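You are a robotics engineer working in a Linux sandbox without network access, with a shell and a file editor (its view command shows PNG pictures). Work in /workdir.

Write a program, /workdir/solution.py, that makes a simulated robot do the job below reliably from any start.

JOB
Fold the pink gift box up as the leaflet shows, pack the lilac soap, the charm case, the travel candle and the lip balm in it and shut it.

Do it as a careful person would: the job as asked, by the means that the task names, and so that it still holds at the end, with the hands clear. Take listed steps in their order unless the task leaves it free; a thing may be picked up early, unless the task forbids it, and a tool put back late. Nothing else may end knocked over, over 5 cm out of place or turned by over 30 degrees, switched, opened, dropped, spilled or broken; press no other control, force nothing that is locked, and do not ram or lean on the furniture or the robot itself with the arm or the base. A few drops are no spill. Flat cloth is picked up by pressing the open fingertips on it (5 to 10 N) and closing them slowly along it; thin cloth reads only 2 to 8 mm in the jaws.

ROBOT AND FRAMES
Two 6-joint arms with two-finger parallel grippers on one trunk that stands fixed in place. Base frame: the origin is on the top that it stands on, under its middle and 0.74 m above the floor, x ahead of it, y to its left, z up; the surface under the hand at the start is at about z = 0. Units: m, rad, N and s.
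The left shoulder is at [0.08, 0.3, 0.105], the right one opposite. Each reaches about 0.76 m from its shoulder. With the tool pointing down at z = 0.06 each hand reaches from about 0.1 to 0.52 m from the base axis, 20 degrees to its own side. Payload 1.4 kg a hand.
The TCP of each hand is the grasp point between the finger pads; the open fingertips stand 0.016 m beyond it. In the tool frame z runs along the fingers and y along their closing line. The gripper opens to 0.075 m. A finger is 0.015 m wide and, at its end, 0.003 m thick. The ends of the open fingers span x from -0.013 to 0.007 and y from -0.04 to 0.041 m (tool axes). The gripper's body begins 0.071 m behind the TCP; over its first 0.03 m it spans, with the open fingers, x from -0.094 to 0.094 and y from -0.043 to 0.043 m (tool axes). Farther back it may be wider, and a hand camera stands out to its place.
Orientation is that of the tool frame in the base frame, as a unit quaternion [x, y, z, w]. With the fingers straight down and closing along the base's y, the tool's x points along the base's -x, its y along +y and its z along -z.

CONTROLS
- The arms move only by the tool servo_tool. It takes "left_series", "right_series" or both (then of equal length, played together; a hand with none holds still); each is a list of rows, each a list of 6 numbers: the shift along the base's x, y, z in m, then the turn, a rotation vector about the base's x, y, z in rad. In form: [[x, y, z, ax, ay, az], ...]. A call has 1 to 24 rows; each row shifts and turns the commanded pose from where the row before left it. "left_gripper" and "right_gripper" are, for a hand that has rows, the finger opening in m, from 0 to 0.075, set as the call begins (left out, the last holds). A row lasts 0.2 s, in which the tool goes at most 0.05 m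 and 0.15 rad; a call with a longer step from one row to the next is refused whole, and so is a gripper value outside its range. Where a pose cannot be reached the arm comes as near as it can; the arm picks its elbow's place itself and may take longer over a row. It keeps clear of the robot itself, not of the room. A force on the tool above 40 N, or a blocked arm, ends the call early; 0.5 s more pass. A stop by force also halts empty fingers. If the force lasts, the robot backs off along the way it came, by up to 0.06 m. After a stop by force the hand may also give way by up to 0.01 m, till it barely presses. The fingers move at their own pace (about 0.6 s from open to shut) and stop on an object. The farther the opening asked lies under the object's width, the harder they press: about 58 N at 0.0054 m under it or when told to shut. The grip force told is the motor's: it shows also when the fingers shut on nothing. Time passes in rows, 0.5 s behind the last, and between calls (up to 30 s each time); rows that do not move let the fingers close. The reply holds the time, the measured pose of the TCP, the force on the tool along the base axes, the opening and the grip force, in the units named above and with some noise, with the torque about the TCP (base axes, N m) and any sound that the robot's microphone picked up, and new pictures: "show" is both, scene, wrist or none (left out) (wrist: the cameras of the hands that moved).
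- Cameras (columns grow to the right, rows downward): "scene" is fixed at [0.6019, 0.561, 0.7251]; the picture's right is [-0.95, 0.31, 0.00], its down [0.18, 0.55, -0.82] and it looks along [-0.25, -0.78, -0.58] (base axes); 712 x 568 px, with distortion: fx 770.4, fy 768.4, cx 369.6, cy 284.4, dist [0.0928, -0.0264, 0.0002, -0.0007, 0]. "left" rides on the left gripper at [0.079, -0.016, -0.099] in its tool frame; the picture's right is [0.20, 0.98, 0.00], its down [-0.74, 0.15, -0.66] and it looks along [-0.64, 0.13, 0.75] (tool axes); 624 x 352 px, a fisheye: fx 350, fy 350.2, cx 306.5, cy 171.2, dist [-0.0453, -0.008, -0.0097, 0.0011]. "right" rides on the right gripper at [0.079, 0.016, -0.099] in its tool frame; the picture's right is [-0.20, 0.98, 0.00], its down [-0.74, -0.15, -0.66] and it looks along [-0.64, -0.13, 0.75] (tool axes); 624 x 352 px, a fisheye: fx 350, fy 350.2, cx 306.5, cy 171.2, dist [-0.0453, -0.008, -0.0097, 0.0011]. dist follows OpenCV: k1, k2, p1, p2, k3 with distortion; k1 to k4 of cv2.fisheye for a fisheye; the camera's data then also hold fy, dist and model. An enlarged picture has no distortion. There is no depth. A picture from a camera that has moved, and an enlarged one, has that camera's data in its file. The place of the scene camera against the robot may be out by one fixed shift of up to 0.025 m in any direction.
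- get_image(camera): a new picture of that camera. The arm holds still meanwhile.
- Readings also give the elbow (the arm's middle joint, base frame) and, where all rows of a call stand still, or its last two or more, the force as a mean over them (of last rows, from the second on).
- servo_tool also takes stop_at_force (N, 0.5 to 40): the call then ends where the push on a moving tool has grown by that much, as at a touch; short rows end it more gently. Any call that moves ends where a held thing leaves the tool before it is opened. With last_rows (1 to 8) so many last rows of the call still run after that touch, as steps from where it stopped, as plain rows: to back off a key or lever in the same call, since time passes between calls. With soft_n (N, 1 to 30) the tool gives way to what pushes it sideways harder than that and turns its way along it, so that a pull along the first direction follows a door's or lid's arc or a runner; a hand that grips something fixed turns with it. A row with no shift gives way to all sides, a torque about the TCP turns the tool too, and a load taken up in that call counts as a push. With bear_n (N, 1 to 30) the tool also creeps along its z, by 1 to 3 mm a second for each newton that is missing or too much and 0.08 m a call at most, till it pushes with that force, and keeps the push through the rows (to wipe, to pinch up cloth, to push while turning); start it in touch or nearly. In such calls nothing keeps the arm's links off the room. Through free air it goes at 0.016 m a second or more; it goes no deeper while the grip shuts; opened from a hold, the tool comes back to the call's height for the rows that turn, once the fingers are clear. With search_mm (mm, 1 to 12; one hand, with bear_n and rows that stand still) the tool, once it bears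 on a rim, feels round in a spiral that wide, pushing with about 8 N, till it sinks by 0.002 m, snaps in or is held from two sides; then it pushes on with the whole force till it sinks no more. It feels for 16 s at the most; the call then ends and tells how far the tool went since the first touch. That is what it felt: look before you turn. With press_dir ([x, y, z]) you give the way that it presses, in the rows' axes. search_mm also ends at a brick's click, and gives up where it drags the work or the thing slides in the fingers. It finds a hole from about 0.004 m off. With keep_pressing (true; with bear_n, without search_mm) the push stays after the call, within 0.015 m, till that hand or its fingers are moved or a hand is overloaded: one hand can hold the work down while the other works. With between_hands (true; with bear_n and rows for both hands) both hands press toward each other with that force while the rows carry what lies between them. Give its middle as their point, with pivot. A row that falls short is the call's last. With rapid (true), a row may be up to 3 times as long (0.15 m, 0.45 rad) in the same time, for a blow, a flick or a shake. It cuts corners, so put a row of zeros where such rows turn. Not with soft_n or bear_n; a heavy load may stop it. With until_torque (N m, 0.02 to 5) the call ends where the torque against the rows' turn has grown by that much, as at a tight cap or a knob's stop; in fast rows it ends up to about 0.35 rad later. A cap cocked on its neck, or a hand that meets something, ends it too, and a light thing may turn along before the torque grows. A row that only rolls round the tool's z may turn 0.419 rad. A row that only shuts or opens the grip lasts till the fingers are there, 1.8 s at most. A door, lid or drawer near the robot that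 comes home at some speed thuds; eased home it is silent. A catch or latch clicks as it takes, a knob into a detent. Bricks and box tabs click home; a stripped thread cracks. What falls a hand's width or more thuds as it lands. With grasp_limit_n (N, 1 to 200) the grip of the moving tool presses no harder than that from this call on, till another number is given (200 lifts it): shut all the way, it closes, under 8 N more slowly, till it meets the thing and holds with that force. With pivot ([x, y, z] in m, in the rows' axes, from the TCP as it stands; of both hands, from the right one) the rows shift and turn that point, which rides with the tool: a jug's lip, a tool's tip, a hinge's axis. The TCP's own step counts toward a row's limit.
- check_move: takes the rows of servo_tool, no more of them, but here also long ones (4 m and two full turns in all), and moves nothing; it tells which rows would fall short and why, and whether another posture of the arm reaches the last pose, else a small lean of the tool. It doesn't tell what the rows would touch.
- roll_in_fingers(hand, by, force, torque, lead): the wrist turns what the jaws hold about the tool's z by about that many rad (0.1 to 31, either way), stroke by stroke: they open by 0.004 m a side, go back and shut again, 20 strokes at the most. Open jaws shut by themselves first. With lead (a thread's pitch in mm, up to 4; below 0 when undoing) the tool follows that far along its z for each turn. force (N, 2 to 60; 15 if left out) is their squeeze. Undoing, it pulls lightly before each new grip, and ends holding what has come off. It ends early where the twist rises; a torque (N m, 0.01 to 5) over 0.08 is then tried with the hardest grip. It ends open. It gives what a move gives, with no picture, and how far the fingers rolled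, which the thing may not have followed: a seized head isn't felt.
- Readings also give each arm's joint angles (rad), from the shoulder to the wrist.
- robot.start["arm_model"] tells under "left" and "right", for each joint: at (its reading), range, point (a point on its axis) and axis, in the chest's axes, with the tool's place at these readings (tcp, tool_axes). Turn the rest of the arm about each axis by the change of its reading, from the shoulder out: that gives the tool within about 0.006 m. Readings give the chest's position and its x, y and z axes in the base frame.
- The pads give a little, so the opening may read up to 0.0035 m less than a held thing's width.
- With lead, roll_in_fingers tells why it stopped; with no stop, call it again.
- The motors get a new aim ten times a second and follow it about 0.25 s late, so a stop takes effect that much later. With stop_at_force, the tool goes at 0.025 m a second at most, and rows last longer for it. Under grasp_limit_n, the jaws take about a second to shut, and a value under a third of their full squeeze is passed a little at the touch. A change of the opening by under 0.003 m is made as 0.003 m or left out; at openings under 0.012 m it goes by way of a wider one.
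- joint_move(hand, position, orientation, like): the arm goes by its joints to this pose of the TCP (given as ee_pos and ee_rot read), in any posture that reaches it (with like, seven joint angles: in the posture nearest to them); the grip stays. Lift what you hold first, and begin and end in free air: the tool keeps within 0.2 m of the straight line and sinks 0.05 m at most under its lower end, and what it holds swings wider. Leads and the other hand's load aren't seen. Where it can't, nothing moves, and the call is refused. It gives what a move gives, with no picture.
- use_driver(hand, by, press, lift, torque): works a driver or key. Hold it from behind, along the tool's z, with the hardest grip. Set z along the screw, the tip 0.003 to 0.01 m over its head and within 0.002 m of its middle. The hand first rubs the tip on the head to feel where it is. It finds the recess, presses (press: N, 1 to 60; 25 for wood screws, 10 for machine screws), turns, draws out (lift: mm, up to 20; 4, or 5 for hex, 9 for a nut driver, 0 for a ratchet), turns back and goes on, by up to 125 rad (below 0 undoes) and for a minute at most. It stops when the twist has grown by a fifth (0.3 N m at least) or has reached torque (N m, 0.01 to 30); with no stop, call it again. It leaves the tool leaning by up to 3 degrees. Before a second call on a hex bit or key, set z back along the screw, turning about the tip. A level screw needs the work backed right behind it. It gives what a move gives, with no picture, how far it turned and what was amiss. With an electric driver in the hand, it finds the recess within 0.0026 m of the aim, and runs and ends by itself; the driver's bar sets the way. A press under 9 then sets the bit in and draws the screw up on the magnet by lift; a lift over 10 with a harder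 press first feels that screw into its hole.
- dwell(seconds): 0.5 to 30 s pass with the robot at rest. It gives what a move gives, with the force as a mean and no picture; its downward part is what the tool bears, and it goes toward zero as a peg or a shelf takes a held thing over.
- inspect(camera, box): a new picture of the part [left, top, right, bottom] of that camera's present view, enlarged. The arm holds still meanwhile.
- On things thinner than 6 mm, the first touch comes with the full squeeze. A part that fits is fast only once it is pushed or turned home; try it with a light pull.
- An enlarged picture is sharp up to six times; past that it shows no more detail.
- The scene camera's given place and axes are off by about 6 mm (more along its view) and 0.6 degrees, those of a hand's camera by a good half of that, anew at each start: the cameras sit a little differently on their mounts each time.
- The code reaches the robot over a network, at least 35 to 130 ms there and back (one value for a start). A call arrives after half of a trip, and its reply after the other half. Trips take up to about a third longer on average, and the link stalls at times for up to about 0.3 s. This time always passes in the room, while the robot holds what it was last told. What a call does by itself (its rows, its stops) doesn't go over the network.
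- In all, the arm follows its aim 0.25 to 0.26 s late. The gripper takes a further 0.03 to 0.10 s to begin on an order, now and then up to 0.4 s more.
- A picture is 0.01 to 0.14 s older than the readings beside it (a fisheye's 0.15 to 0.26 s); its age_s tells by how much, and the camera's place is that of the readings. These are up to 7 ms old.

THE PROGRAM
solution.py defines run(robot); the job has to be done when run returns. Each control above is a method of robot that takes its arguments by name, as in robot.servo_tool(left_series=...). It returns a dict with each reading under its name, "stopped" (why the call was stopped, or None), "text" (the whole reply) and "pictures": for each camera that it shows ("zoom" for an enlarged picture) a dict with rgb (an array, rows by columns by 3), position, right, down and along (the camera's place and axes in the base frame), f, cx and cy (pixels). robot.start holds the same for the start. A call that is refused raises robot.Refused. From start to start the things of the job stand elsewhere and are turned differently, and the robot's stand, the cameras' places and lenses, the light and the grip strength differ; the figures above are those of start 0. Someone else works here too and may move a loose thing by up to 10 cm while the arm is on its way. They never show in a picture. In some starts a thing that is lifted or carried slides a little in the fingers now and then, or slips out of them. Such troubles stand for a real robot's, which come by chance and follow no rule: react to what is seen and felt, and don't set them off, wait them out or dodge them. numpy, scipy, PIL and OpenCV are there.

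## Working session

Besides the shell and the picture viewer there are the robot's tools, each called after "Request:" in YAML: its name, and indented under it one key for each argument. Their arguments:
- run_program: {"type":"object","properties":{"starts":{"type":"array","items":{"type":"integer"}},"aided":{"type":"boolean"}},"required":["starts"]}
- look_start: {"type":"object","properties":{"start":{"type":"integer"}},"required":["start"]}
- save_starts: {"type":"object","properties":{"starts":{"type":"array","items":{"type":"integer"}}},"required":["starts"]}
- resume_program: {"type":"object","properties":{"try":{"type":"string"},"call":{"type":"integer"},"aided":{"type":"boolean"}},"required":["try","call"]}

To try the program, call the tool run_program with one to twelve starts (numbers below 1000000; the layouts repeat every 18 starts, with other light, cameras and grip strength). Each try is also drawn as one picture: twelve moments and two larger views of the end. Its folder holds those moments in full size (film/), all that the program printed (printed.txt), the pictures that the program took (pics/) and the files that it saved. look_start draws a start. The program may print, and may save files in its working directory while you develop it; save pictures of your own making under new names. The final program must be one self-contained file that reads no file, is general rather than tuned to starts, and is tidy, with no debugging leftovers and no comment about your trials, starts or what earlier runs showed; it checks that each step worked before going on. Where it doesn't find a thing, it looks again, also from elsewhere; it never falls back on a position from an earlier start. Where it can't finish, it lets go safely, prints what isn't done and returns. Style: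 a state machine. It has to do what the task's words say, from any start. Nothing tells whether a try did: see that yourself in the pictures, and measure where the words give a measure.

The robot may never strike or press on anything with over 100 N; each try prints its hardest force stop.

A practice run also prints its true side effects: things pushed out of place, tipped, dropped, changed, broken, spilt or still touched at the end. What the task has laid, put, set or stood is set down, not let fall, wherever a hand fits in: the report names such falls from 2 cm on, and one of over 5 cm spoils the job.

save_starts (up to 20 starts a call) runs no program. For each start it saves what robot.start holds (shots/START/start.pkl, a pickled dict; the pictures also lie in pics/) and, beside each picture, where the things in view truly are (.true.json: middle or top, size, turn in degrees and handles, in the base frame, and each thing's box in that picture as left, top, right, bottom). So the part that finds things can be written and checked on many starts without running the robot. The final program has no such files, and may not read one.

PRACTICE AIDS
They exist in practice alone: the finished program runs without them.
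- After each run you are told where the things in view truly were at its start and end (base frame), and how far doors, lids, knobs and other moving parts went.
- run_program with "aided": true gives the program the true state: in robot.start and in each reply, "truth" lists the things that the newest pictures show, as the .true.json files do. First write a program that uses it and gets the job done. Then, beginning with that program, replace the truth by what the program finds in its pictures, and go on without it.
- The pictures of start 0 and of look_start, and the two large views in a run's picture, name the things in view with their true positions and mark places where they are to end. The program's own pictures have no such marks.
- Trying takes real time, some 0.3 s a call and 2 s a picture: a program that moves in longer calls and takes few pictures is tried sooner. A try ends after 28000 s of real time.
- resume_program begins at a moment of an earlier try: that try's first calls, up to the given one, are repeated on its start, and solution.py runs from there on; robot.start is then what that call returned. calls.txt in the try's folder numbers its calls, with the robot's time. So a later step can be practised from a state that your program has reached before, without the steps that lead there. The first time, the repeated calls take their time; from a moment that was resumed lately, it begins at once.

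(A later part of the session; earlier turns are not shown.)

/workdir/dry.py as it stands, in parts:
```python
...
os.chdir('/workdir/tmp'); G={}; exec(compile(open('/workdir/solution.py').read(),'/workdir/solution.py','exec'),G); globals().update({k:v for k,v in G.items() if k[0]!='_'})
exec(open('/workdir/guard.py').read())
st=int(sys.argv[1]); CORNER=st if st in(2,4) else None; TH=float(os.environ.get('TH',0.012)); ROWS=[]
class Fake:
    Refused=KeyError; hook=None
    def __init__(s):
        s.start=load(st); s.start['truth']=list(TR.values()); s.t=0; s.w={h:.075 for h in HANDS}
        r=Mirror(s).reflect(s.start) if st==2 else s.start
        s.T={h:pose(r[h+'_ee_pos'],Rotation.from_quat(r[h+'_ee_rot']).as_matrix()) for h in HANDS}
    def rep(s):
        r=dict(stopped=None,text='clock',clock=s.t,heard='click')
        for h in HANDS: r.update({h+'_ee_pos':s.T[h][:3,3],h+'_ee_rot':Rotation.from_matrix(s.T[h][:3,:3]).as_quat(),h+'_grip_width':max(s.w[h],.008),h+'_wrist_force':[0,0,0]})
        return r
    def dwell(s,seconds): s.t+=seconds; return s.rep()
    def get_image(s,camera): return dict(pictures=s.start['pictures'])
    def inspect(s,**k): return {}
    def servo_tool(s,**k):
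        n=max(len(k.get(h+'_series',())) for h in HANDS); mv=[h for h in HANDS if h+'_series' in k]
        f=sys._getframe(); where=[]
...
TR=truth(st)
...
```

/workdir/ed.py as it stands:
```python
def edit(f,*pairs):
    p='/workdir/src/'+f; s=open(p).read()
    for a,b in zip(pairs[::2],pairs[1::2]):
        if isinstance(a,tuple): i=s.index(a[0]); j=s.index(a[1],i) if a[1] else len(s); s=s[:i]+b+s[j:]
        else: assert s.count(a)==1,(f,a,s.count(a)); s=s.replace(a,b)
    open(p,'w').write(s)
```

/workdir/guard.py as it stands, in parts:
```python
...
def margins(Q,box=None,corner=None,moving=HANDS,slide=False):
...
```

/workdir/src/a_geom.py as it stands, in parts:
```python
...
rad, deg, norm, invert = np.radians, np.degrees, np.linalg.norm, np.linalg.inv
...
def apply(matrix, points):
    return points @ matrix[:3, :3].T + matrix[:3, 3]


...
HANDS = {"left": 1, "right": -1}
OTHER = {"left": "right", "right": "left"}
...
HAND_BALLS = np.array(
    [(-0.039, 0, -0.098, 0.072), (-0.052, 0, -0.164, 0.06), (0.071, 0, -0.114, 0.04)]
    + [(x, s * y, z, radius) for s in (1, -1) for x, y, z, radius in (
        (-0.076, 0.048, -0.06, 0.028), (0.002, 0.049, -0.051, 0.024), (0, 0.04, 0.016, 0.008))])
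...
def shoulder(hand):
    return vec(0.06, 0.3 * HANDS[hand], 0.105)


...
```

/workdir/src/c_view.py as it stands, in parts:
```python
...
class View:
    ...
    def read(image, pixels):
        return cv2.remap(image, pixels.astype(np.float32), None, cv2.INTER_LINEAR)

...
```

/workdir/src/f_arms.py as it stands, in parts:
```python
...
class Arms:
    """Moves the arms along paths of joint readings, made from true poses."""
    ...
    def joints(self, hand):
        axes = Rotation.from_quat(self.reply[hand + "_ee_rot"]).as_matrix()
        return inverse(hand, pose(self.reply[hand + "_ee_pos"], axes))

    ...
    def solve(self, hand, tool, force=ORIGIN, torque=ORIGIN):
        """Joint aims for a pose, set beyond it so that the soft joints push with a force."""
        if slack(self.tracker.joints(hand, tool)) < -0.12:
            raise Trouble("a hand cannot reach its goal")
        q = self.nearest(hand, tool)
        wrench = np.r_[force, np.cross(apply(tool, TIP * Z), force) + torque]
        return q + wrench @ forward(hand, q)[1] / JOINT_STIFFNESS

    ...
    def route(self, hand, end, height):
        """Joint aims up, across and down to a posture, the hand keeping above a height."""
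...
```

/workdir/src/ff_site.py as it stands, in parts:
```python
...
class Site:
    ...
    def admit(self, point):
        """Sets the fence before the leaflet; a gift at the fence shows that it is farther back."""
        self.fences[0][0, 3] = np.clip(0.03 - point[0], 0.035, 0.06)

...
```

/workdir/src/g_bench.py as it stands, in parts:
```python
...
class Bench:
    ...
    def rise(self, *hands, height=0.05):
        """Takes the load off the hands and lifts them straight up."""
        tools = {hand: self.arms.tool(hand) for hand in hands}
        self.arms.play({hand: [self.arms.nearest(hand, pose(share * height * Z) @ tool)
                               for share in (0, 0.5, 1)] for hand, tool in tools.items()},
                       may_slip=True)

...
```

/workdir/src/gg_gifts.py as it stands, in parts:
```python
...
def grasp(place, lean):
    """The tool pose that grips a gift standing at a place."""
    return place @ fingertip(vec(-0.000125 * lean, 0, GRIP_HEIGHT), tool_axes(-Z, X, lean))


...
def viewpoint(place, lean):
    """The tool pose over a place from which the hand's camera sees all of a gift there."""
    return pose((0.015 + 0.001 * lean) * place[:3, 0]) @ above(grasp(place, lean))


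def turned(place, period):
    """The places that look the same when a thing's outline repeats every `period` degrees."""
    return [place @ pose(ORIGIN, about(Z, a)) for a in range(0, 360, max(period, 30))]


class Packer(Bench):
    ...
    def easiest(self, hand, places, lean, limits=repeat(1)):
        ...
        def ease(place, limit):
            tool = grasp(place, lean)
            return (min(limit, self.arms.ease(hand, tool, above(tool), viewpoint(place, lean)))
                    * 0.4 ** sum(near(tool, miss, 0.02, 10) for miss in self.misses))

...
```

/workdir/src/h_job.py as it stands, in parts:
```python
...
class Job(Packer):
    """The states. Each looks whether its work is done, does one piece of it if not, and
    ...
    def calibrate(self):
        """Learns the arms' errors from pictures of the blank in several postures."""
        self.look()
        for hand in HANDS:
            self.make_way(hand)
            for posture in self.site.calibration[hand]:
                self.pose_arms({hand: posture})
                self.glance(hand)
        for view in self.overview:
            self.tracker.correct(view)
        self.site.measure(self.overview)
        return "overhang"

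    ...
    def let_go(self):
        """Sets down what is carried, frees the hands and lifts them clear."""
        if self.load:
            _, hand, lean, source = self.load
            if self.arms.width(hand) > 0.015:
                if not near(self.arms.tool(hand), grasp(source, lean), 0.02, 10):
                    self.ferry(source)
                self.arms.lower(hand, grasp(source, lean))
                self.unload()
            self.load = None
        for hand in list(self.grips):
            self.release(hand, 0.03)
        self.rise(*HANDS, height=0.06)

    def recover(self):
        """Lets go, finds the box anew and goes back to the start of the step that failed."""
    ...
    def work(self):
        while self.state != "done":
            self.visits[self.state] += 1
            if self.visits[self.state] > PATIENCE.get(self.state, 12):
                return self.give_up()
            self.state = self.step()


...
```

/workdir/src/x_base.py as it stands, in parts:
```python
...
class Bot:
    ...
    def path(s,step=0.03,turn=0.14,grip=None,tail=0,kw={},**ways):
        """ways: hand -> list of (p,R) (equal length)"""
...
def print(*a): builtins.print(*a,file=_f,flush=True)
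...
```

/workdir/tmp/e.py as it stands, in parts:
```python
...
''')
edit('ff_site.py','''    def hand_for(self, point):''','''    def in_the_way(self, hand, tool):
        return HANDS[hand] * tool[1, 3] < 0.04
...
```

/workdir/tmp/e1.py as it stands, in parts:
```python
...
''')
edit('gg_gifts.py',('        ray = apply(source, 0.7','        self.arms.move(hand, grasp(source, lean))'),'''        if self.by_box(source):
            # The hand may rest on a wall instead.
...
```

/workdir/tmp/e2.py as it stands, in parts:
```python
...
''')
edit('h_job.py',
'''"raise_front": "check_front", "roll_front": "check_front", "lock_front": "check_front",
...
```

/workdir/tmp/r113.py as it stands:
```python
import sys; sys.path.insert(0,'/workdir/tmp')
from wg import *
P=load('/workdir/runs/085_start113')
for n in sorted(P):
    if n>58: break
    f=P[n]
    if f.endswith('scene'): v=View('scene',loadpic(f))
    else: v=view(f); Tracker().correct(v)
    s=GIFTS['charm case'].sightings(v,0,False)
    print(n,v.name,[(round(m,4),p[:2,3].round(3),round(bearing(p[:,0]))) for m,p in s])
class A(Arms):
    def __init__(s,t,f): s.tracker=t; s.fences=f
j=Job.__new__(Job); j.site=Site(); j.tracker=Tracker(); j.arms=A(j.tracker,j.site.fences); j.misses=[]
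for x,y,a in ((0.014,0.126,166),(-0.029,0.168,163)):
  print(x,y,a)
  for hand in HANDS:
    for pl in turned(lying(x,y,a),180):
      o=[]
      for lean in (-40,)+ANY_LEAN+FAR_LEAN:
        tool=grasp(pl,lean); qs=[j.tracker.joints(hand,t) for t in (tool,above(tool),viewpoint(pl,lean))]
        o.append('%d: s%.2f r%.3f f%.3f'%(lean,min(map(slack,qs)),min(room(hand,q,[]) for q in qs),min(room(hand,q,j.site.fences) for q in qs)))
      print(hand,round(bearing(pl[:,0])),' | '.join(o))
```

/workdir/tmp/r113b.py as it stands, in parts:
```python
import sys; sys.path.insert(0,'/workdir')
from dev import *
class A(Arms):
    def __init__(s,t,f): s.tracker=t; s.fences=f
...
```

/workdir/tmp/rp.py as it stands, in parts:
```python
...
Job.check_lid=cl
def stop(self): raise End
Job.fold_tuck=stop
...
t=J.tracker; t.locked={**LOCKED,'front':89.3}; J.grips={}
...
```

View /workdir/runs/086_start123/film.png

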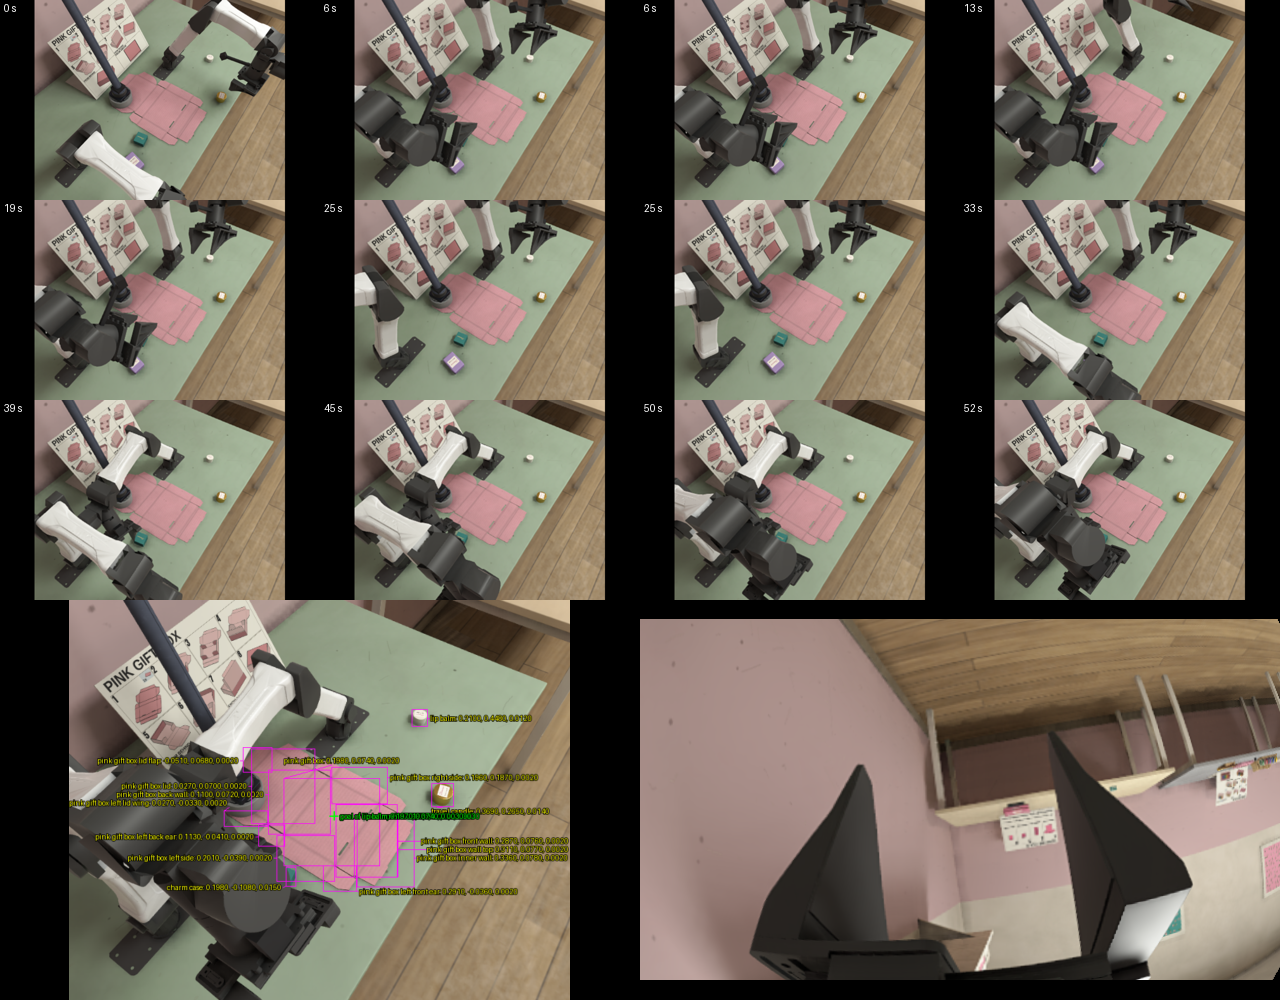

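View /workdir/runs/086_start127/film.png

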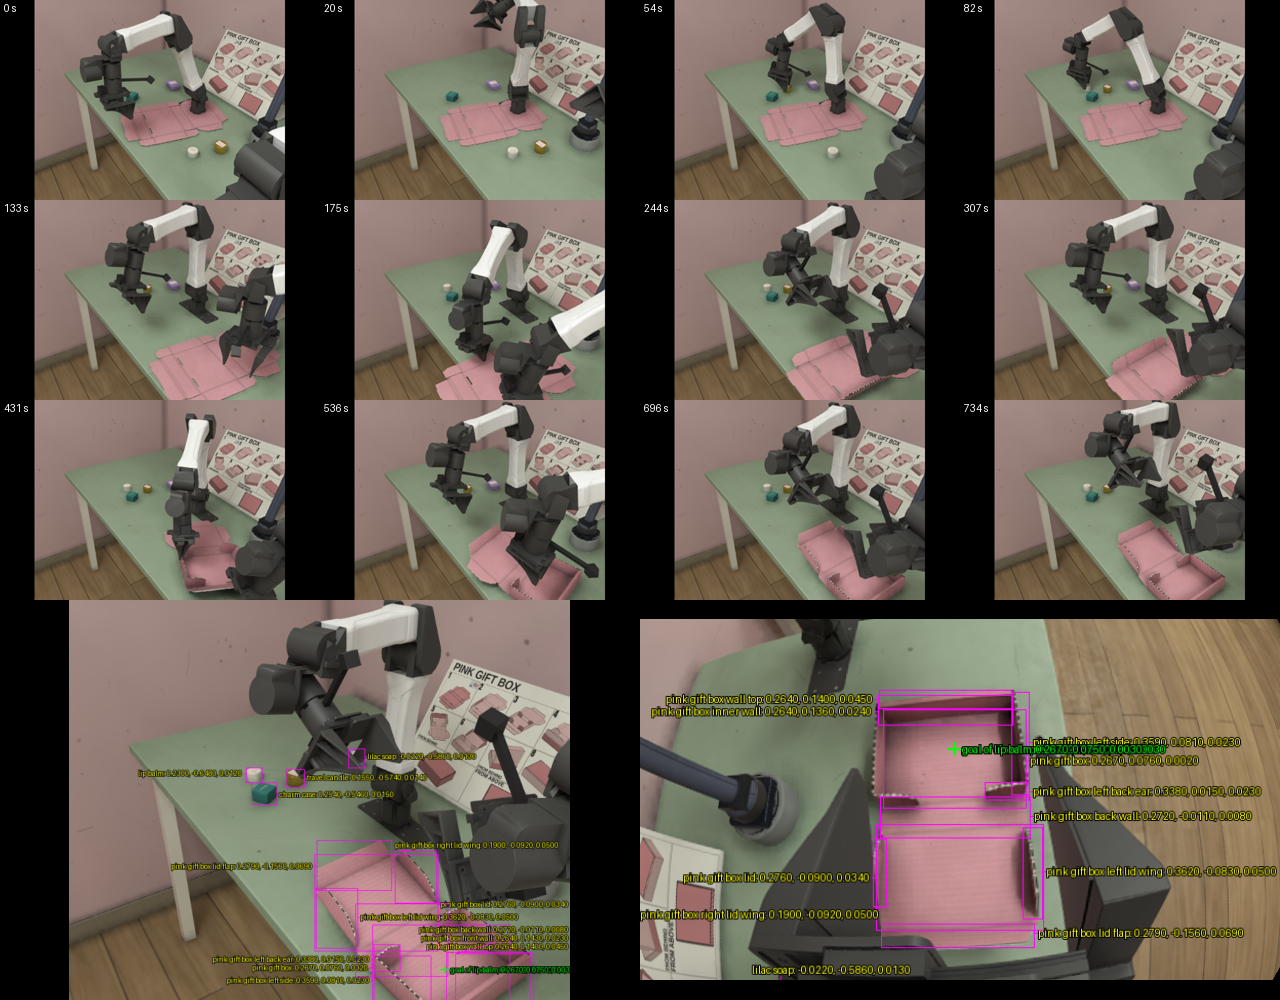

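```bash
cd /workdir; python3 - <<'EOF'
s=open('tmp/rp.py').read().split("def stop(self)")[0]
s+='''
exec(open('/workdir/guard.py').read())
_t=Arms.travel
def tr(self,goals,*a):
    for h,tool in goals.items():
        print(h,tool[:3,3].round(3),tool[:3,2].round(2),tool[:3,0].round(2),self.solve(h,tool).round(2),{n:p[:2,3].round(3) for n,p in J.gifts.items()})
        for q in self.route(h,self.solve(h,tool),0.06):
            m=margins({h:q,OTHER[h]:self.joints(OTHER[h])},None,None,[h],False); print(q.round(2),{k:round(v*1e3) for k,v in m.items() if v<0.06})
    raise End
Arms.travel=tr
_p=Job.plan
def pl(self,n,t,l):
    r=_p(self,n,t,l); print('plan',n,t[0][:2,3].round(2),round(r[0],3),r[1:3]); return r
Job.plan=pl
try: J.work()
except End: print(J.site.fences)
'''
open('tmp/rp2.py','w').write(s)
s=open('tmp/r113.py').read(); s="import sys; sys.path.insert(0,'/workdir')\nfrom dev import *\n"+s[s.index('class A'):].replace("((0.014,0.126,166),(-0.029,0.168,163))","((-0.022,-0.586,79),)").replace("for hand in HANDS","for hand in ['right']")
open('tmp/r127.py','w').write(s)
EOF
(OMP_NUM_THREADS=1 python3 tmp/rp2.py 123 > tmp/o1 2>&1 & OMP_NUM_THREADS=1 python3 tmp/r127.py > tmp/o2 2>&1; wait); tail -22 tmp/o1; cat tmp/o2; grep -n "^def slack" -A8 src/a_geom.py; grep -n -E "^(JOINT|LIMIT|LOW|HIGH)" -A1 src/a_geom.py;  grep -h -m3 "out of reach" runs/07[1-8]*/out.txt | grep -v TROUBLE | cut -c1-260 | sort | uniq | head -8
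```

```text
plan lilac soap [0.22 0.55] 0.225 ('left', 40)
plan lilac soap [0.22 0.55] 0.225 ('left', 40)
left [ 0.173 -0.184  0.074] [ 0.63 -0.13 -0.77] [-0.75  0.16 -0.64] [-1.48  0.76  1.03  1.08  0.66 -1.27] {'lilac soap': array([ 0.232, -0.196]), 'charm case': array([ 0.193, -0.105]), 'travel candle': array([0.361, 0.269]), 'lip balm': array([0.202, 0.451])}
[-0.37 -0.07  1.42  1.36 -0.36 -1.49] {'l slack': 36}
[-0.74  0.2   1.29  1.27 -0.02 -1.42] {'l slack': 54}
[-1.11  0.48  1.16  1.17  0.32 -1.34] {}
[-1.48  0.76  1.03  1.08  0.66 -1.27] {'arms body-upper': 32}
[array([[0.87 , 0.   , 0.5  , 0.035]]), array([[0.   , 1.   , 0.   , 0.625]]), array([[-0.   , -1.   , -0.   ,  0.845]])]
-0.022 -0.586 79
right 79 -40: s-0.60 r0.002 f-0.061 | -25: s-0.15 r0.048 f-0.047 | -12: s0.13 r0.081 f-0.034 | 0: s0.36 r0.088 f-0.023 | 12: s0.59 r0.078 f-0.022 | 26: s0.70 r0.048 f-0.023 | 40: s0.46 r0.012 f-0.023 | 48: s0.32 r-0.001 f-0.023
right -101 -40: s-0.95 r0.021 f-0.027 | -25: s-0.95 r0.052 f-0.023 | -12: s-0.97 r0.072 f-0.022 | 0: s-0.99 r0.091 f-0.022 | 12: s-1.00 r0.112 f-0.022 | 26: s-1.02 r0.127 f-0.022 | 40: s-1.04 r0.077 f-0.027 | 48: s-1.04 r0.026 f-0.032
139:def slack(q):
140-    """How far the joints are from their ends and from a straight elbow."""
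141-    return min(np.min(q - JOINT_LOW), np.min(JOINT_HIGH - q), q[2] - 0.5)
142-
143-
144-def room(hand, q, fences):
145-    """How far the hand is from the mast, its own arm and the fences.
146-
147-    A fence has a row for each of its faces: the normal and the offset.
89:JOINT_LOW = vec(-2.58, -1.536, 0.035, -1.536, -1.536, -2.059)
90:JOINT_HIGH = vec(2.58, 2.059, 3.054, 1.536, 1.536, 2.059)
91:JOINT_STIFFNESS = vec(80, 80, 80, 10, 10, 10)
92-FLANGE = np.array([[0, 0, 1], [0, 1, 0], [-1, 0, 0.0]])
```

```bash
cd /workdir; python3 - <<'EOF'
from ed import edit
edit('ff_site.py','np.clip(0.03 - point[0], 0.035, 0.06)','np.clip(0.05 - point[0], 0.035, 0.11)')
edit('gg_gifts.py','''def turned(place, period):
''','''def elbow_room(hand, tool):
    """How far a hand keeps off the space in which the other arm stands by."""
    offsets = apply(tool, HAND_BALLS[:, :3]) - shoulder(OTHER[hand])
    return (norm(offsets[:, :2], axis=1) - HAND_BALLS[:, 3]).min() - 0.1


def turned(place, period):
''')
edit('gg_gifts.py','''            tool = grasp(place, lean)
            return (min(limit, self''','''            tool = grasp(place, lean)
            limit = min(limit, 5 * elbow_room(hand, viewpoint(place, lean)))
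            return (min(limit, self''')
edit('h_job.py','''        self.rise(*HANDS, height=0.06)

    def recover''','''        for hand in HANDS:
            with suppress(Trouble):
                self.rise(hand, height=0.06)

    def recover''')
EOF
./mkdev; cat > tmp/dpk.py <<'EOF'
import os,sys; os.environ['LIB']='1'; cases=eval(sys.argv[1]); err=sys.stderr
for st_,mod,full in cases:
    sys.argv=['dry',str(st_)]
    exec(open('/workdir/dry.py').read())
    if mod: TR['lilac soap'].update(centre=[mod[0],mod[1],.013],yaw=mod[2])
    O=[]; _h=G['Job'].hover
    def hv(s,n,*a):
        r=_h(s,n,*a); O.append('%s:%s%d e%.0f>%.2f'%(n[:2],r[0].name[0],r[1],1e3*elbow_room(r[0].name,viewpoint(r[2],r[1])),r[3][1,3])); return r
    G['Job'].hover=hv
    if not full: G['Job'].centre_blank=lambda s:'done'
    G['run'](Fake()); err.write('%s %s %s %s\n'%(st_,G['JOB'].state,G['JOB'].trouble,' '.join(O)))
EOF
(OMP_NUM_THREADS=1 timeout 28 python3 tmp/dpk.py "[(15,(.232,-.196,-100),0),(3,(.158,-.16,19),0),(16,(.14,-.135,-19),0),(5,0,0),(9,0,0),(10,0,0),(12,0,0),(13,0,0),(17,0,0)]" 2> tmp/o1 >/dev/null & OMP_NUM_THREADS=1 timeout 28 python3 tmp/dpk.py "[(1,(-.022,-.586,-11),1),(11,0,0),(4,0,0)]" 2> tmp/o2 >/dev/null; wait); tail -12 tmp/o1; tail -5 tmp/o2; ./mkfinal
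```

```text
15 done None li:r26 e326>-0.47 ch:l12 e51>0.55 tr:l12 e464>0.53 li:l12 e502>0.47
3 done None li:l40 e39>0.55 ch:l12 e131>0.53 tr:l12 e502>0.47 li:l12 e531>0.58
16 done None li:l26 e59>0.55 ch:l26 e109>0.53 tr:l12 e573>0.47 li:l-12 e558>0.58
5 done None li:l12 e172>0.58 ch:l-25 e228>0.47 tr:l12 e581>0.65
9 done None tr:r26 e178>-0.55 li:r12 e175>-0.47
10 done None ch:r12 e568>-0.55 tr:r12 e92>-0.47 li:r-25 e53>-0.57
12 done None li:l40 e224>0.55 ch:l12 e311>0.47
13 done None ch:r0 e540>-0.57 tr:r12 e148>-0.47 li:r12 e195>-0.60
17 done None li:r12 e558>-0.60 tr:r12 e168>-0.60 li:r12 e292>-0.50
1 done None tr:r12 e184>-0.55 li:r12 e249>-0.65 li:r12 e629>0.08 ch:r26 e578>0.10 tr:r12 e624>0.05 li:r26 e666>0.10
11 done None li:l12 e316>0.55 ch:l12 e169>0.47
4 done None li:r12 e230>-0.30 li:r40 e339>-0.32 ch:r40 e243>-0.40 tr:r40 e669>-0.47 li:r40 e616>-0.55
2263 lines; longest 100
```

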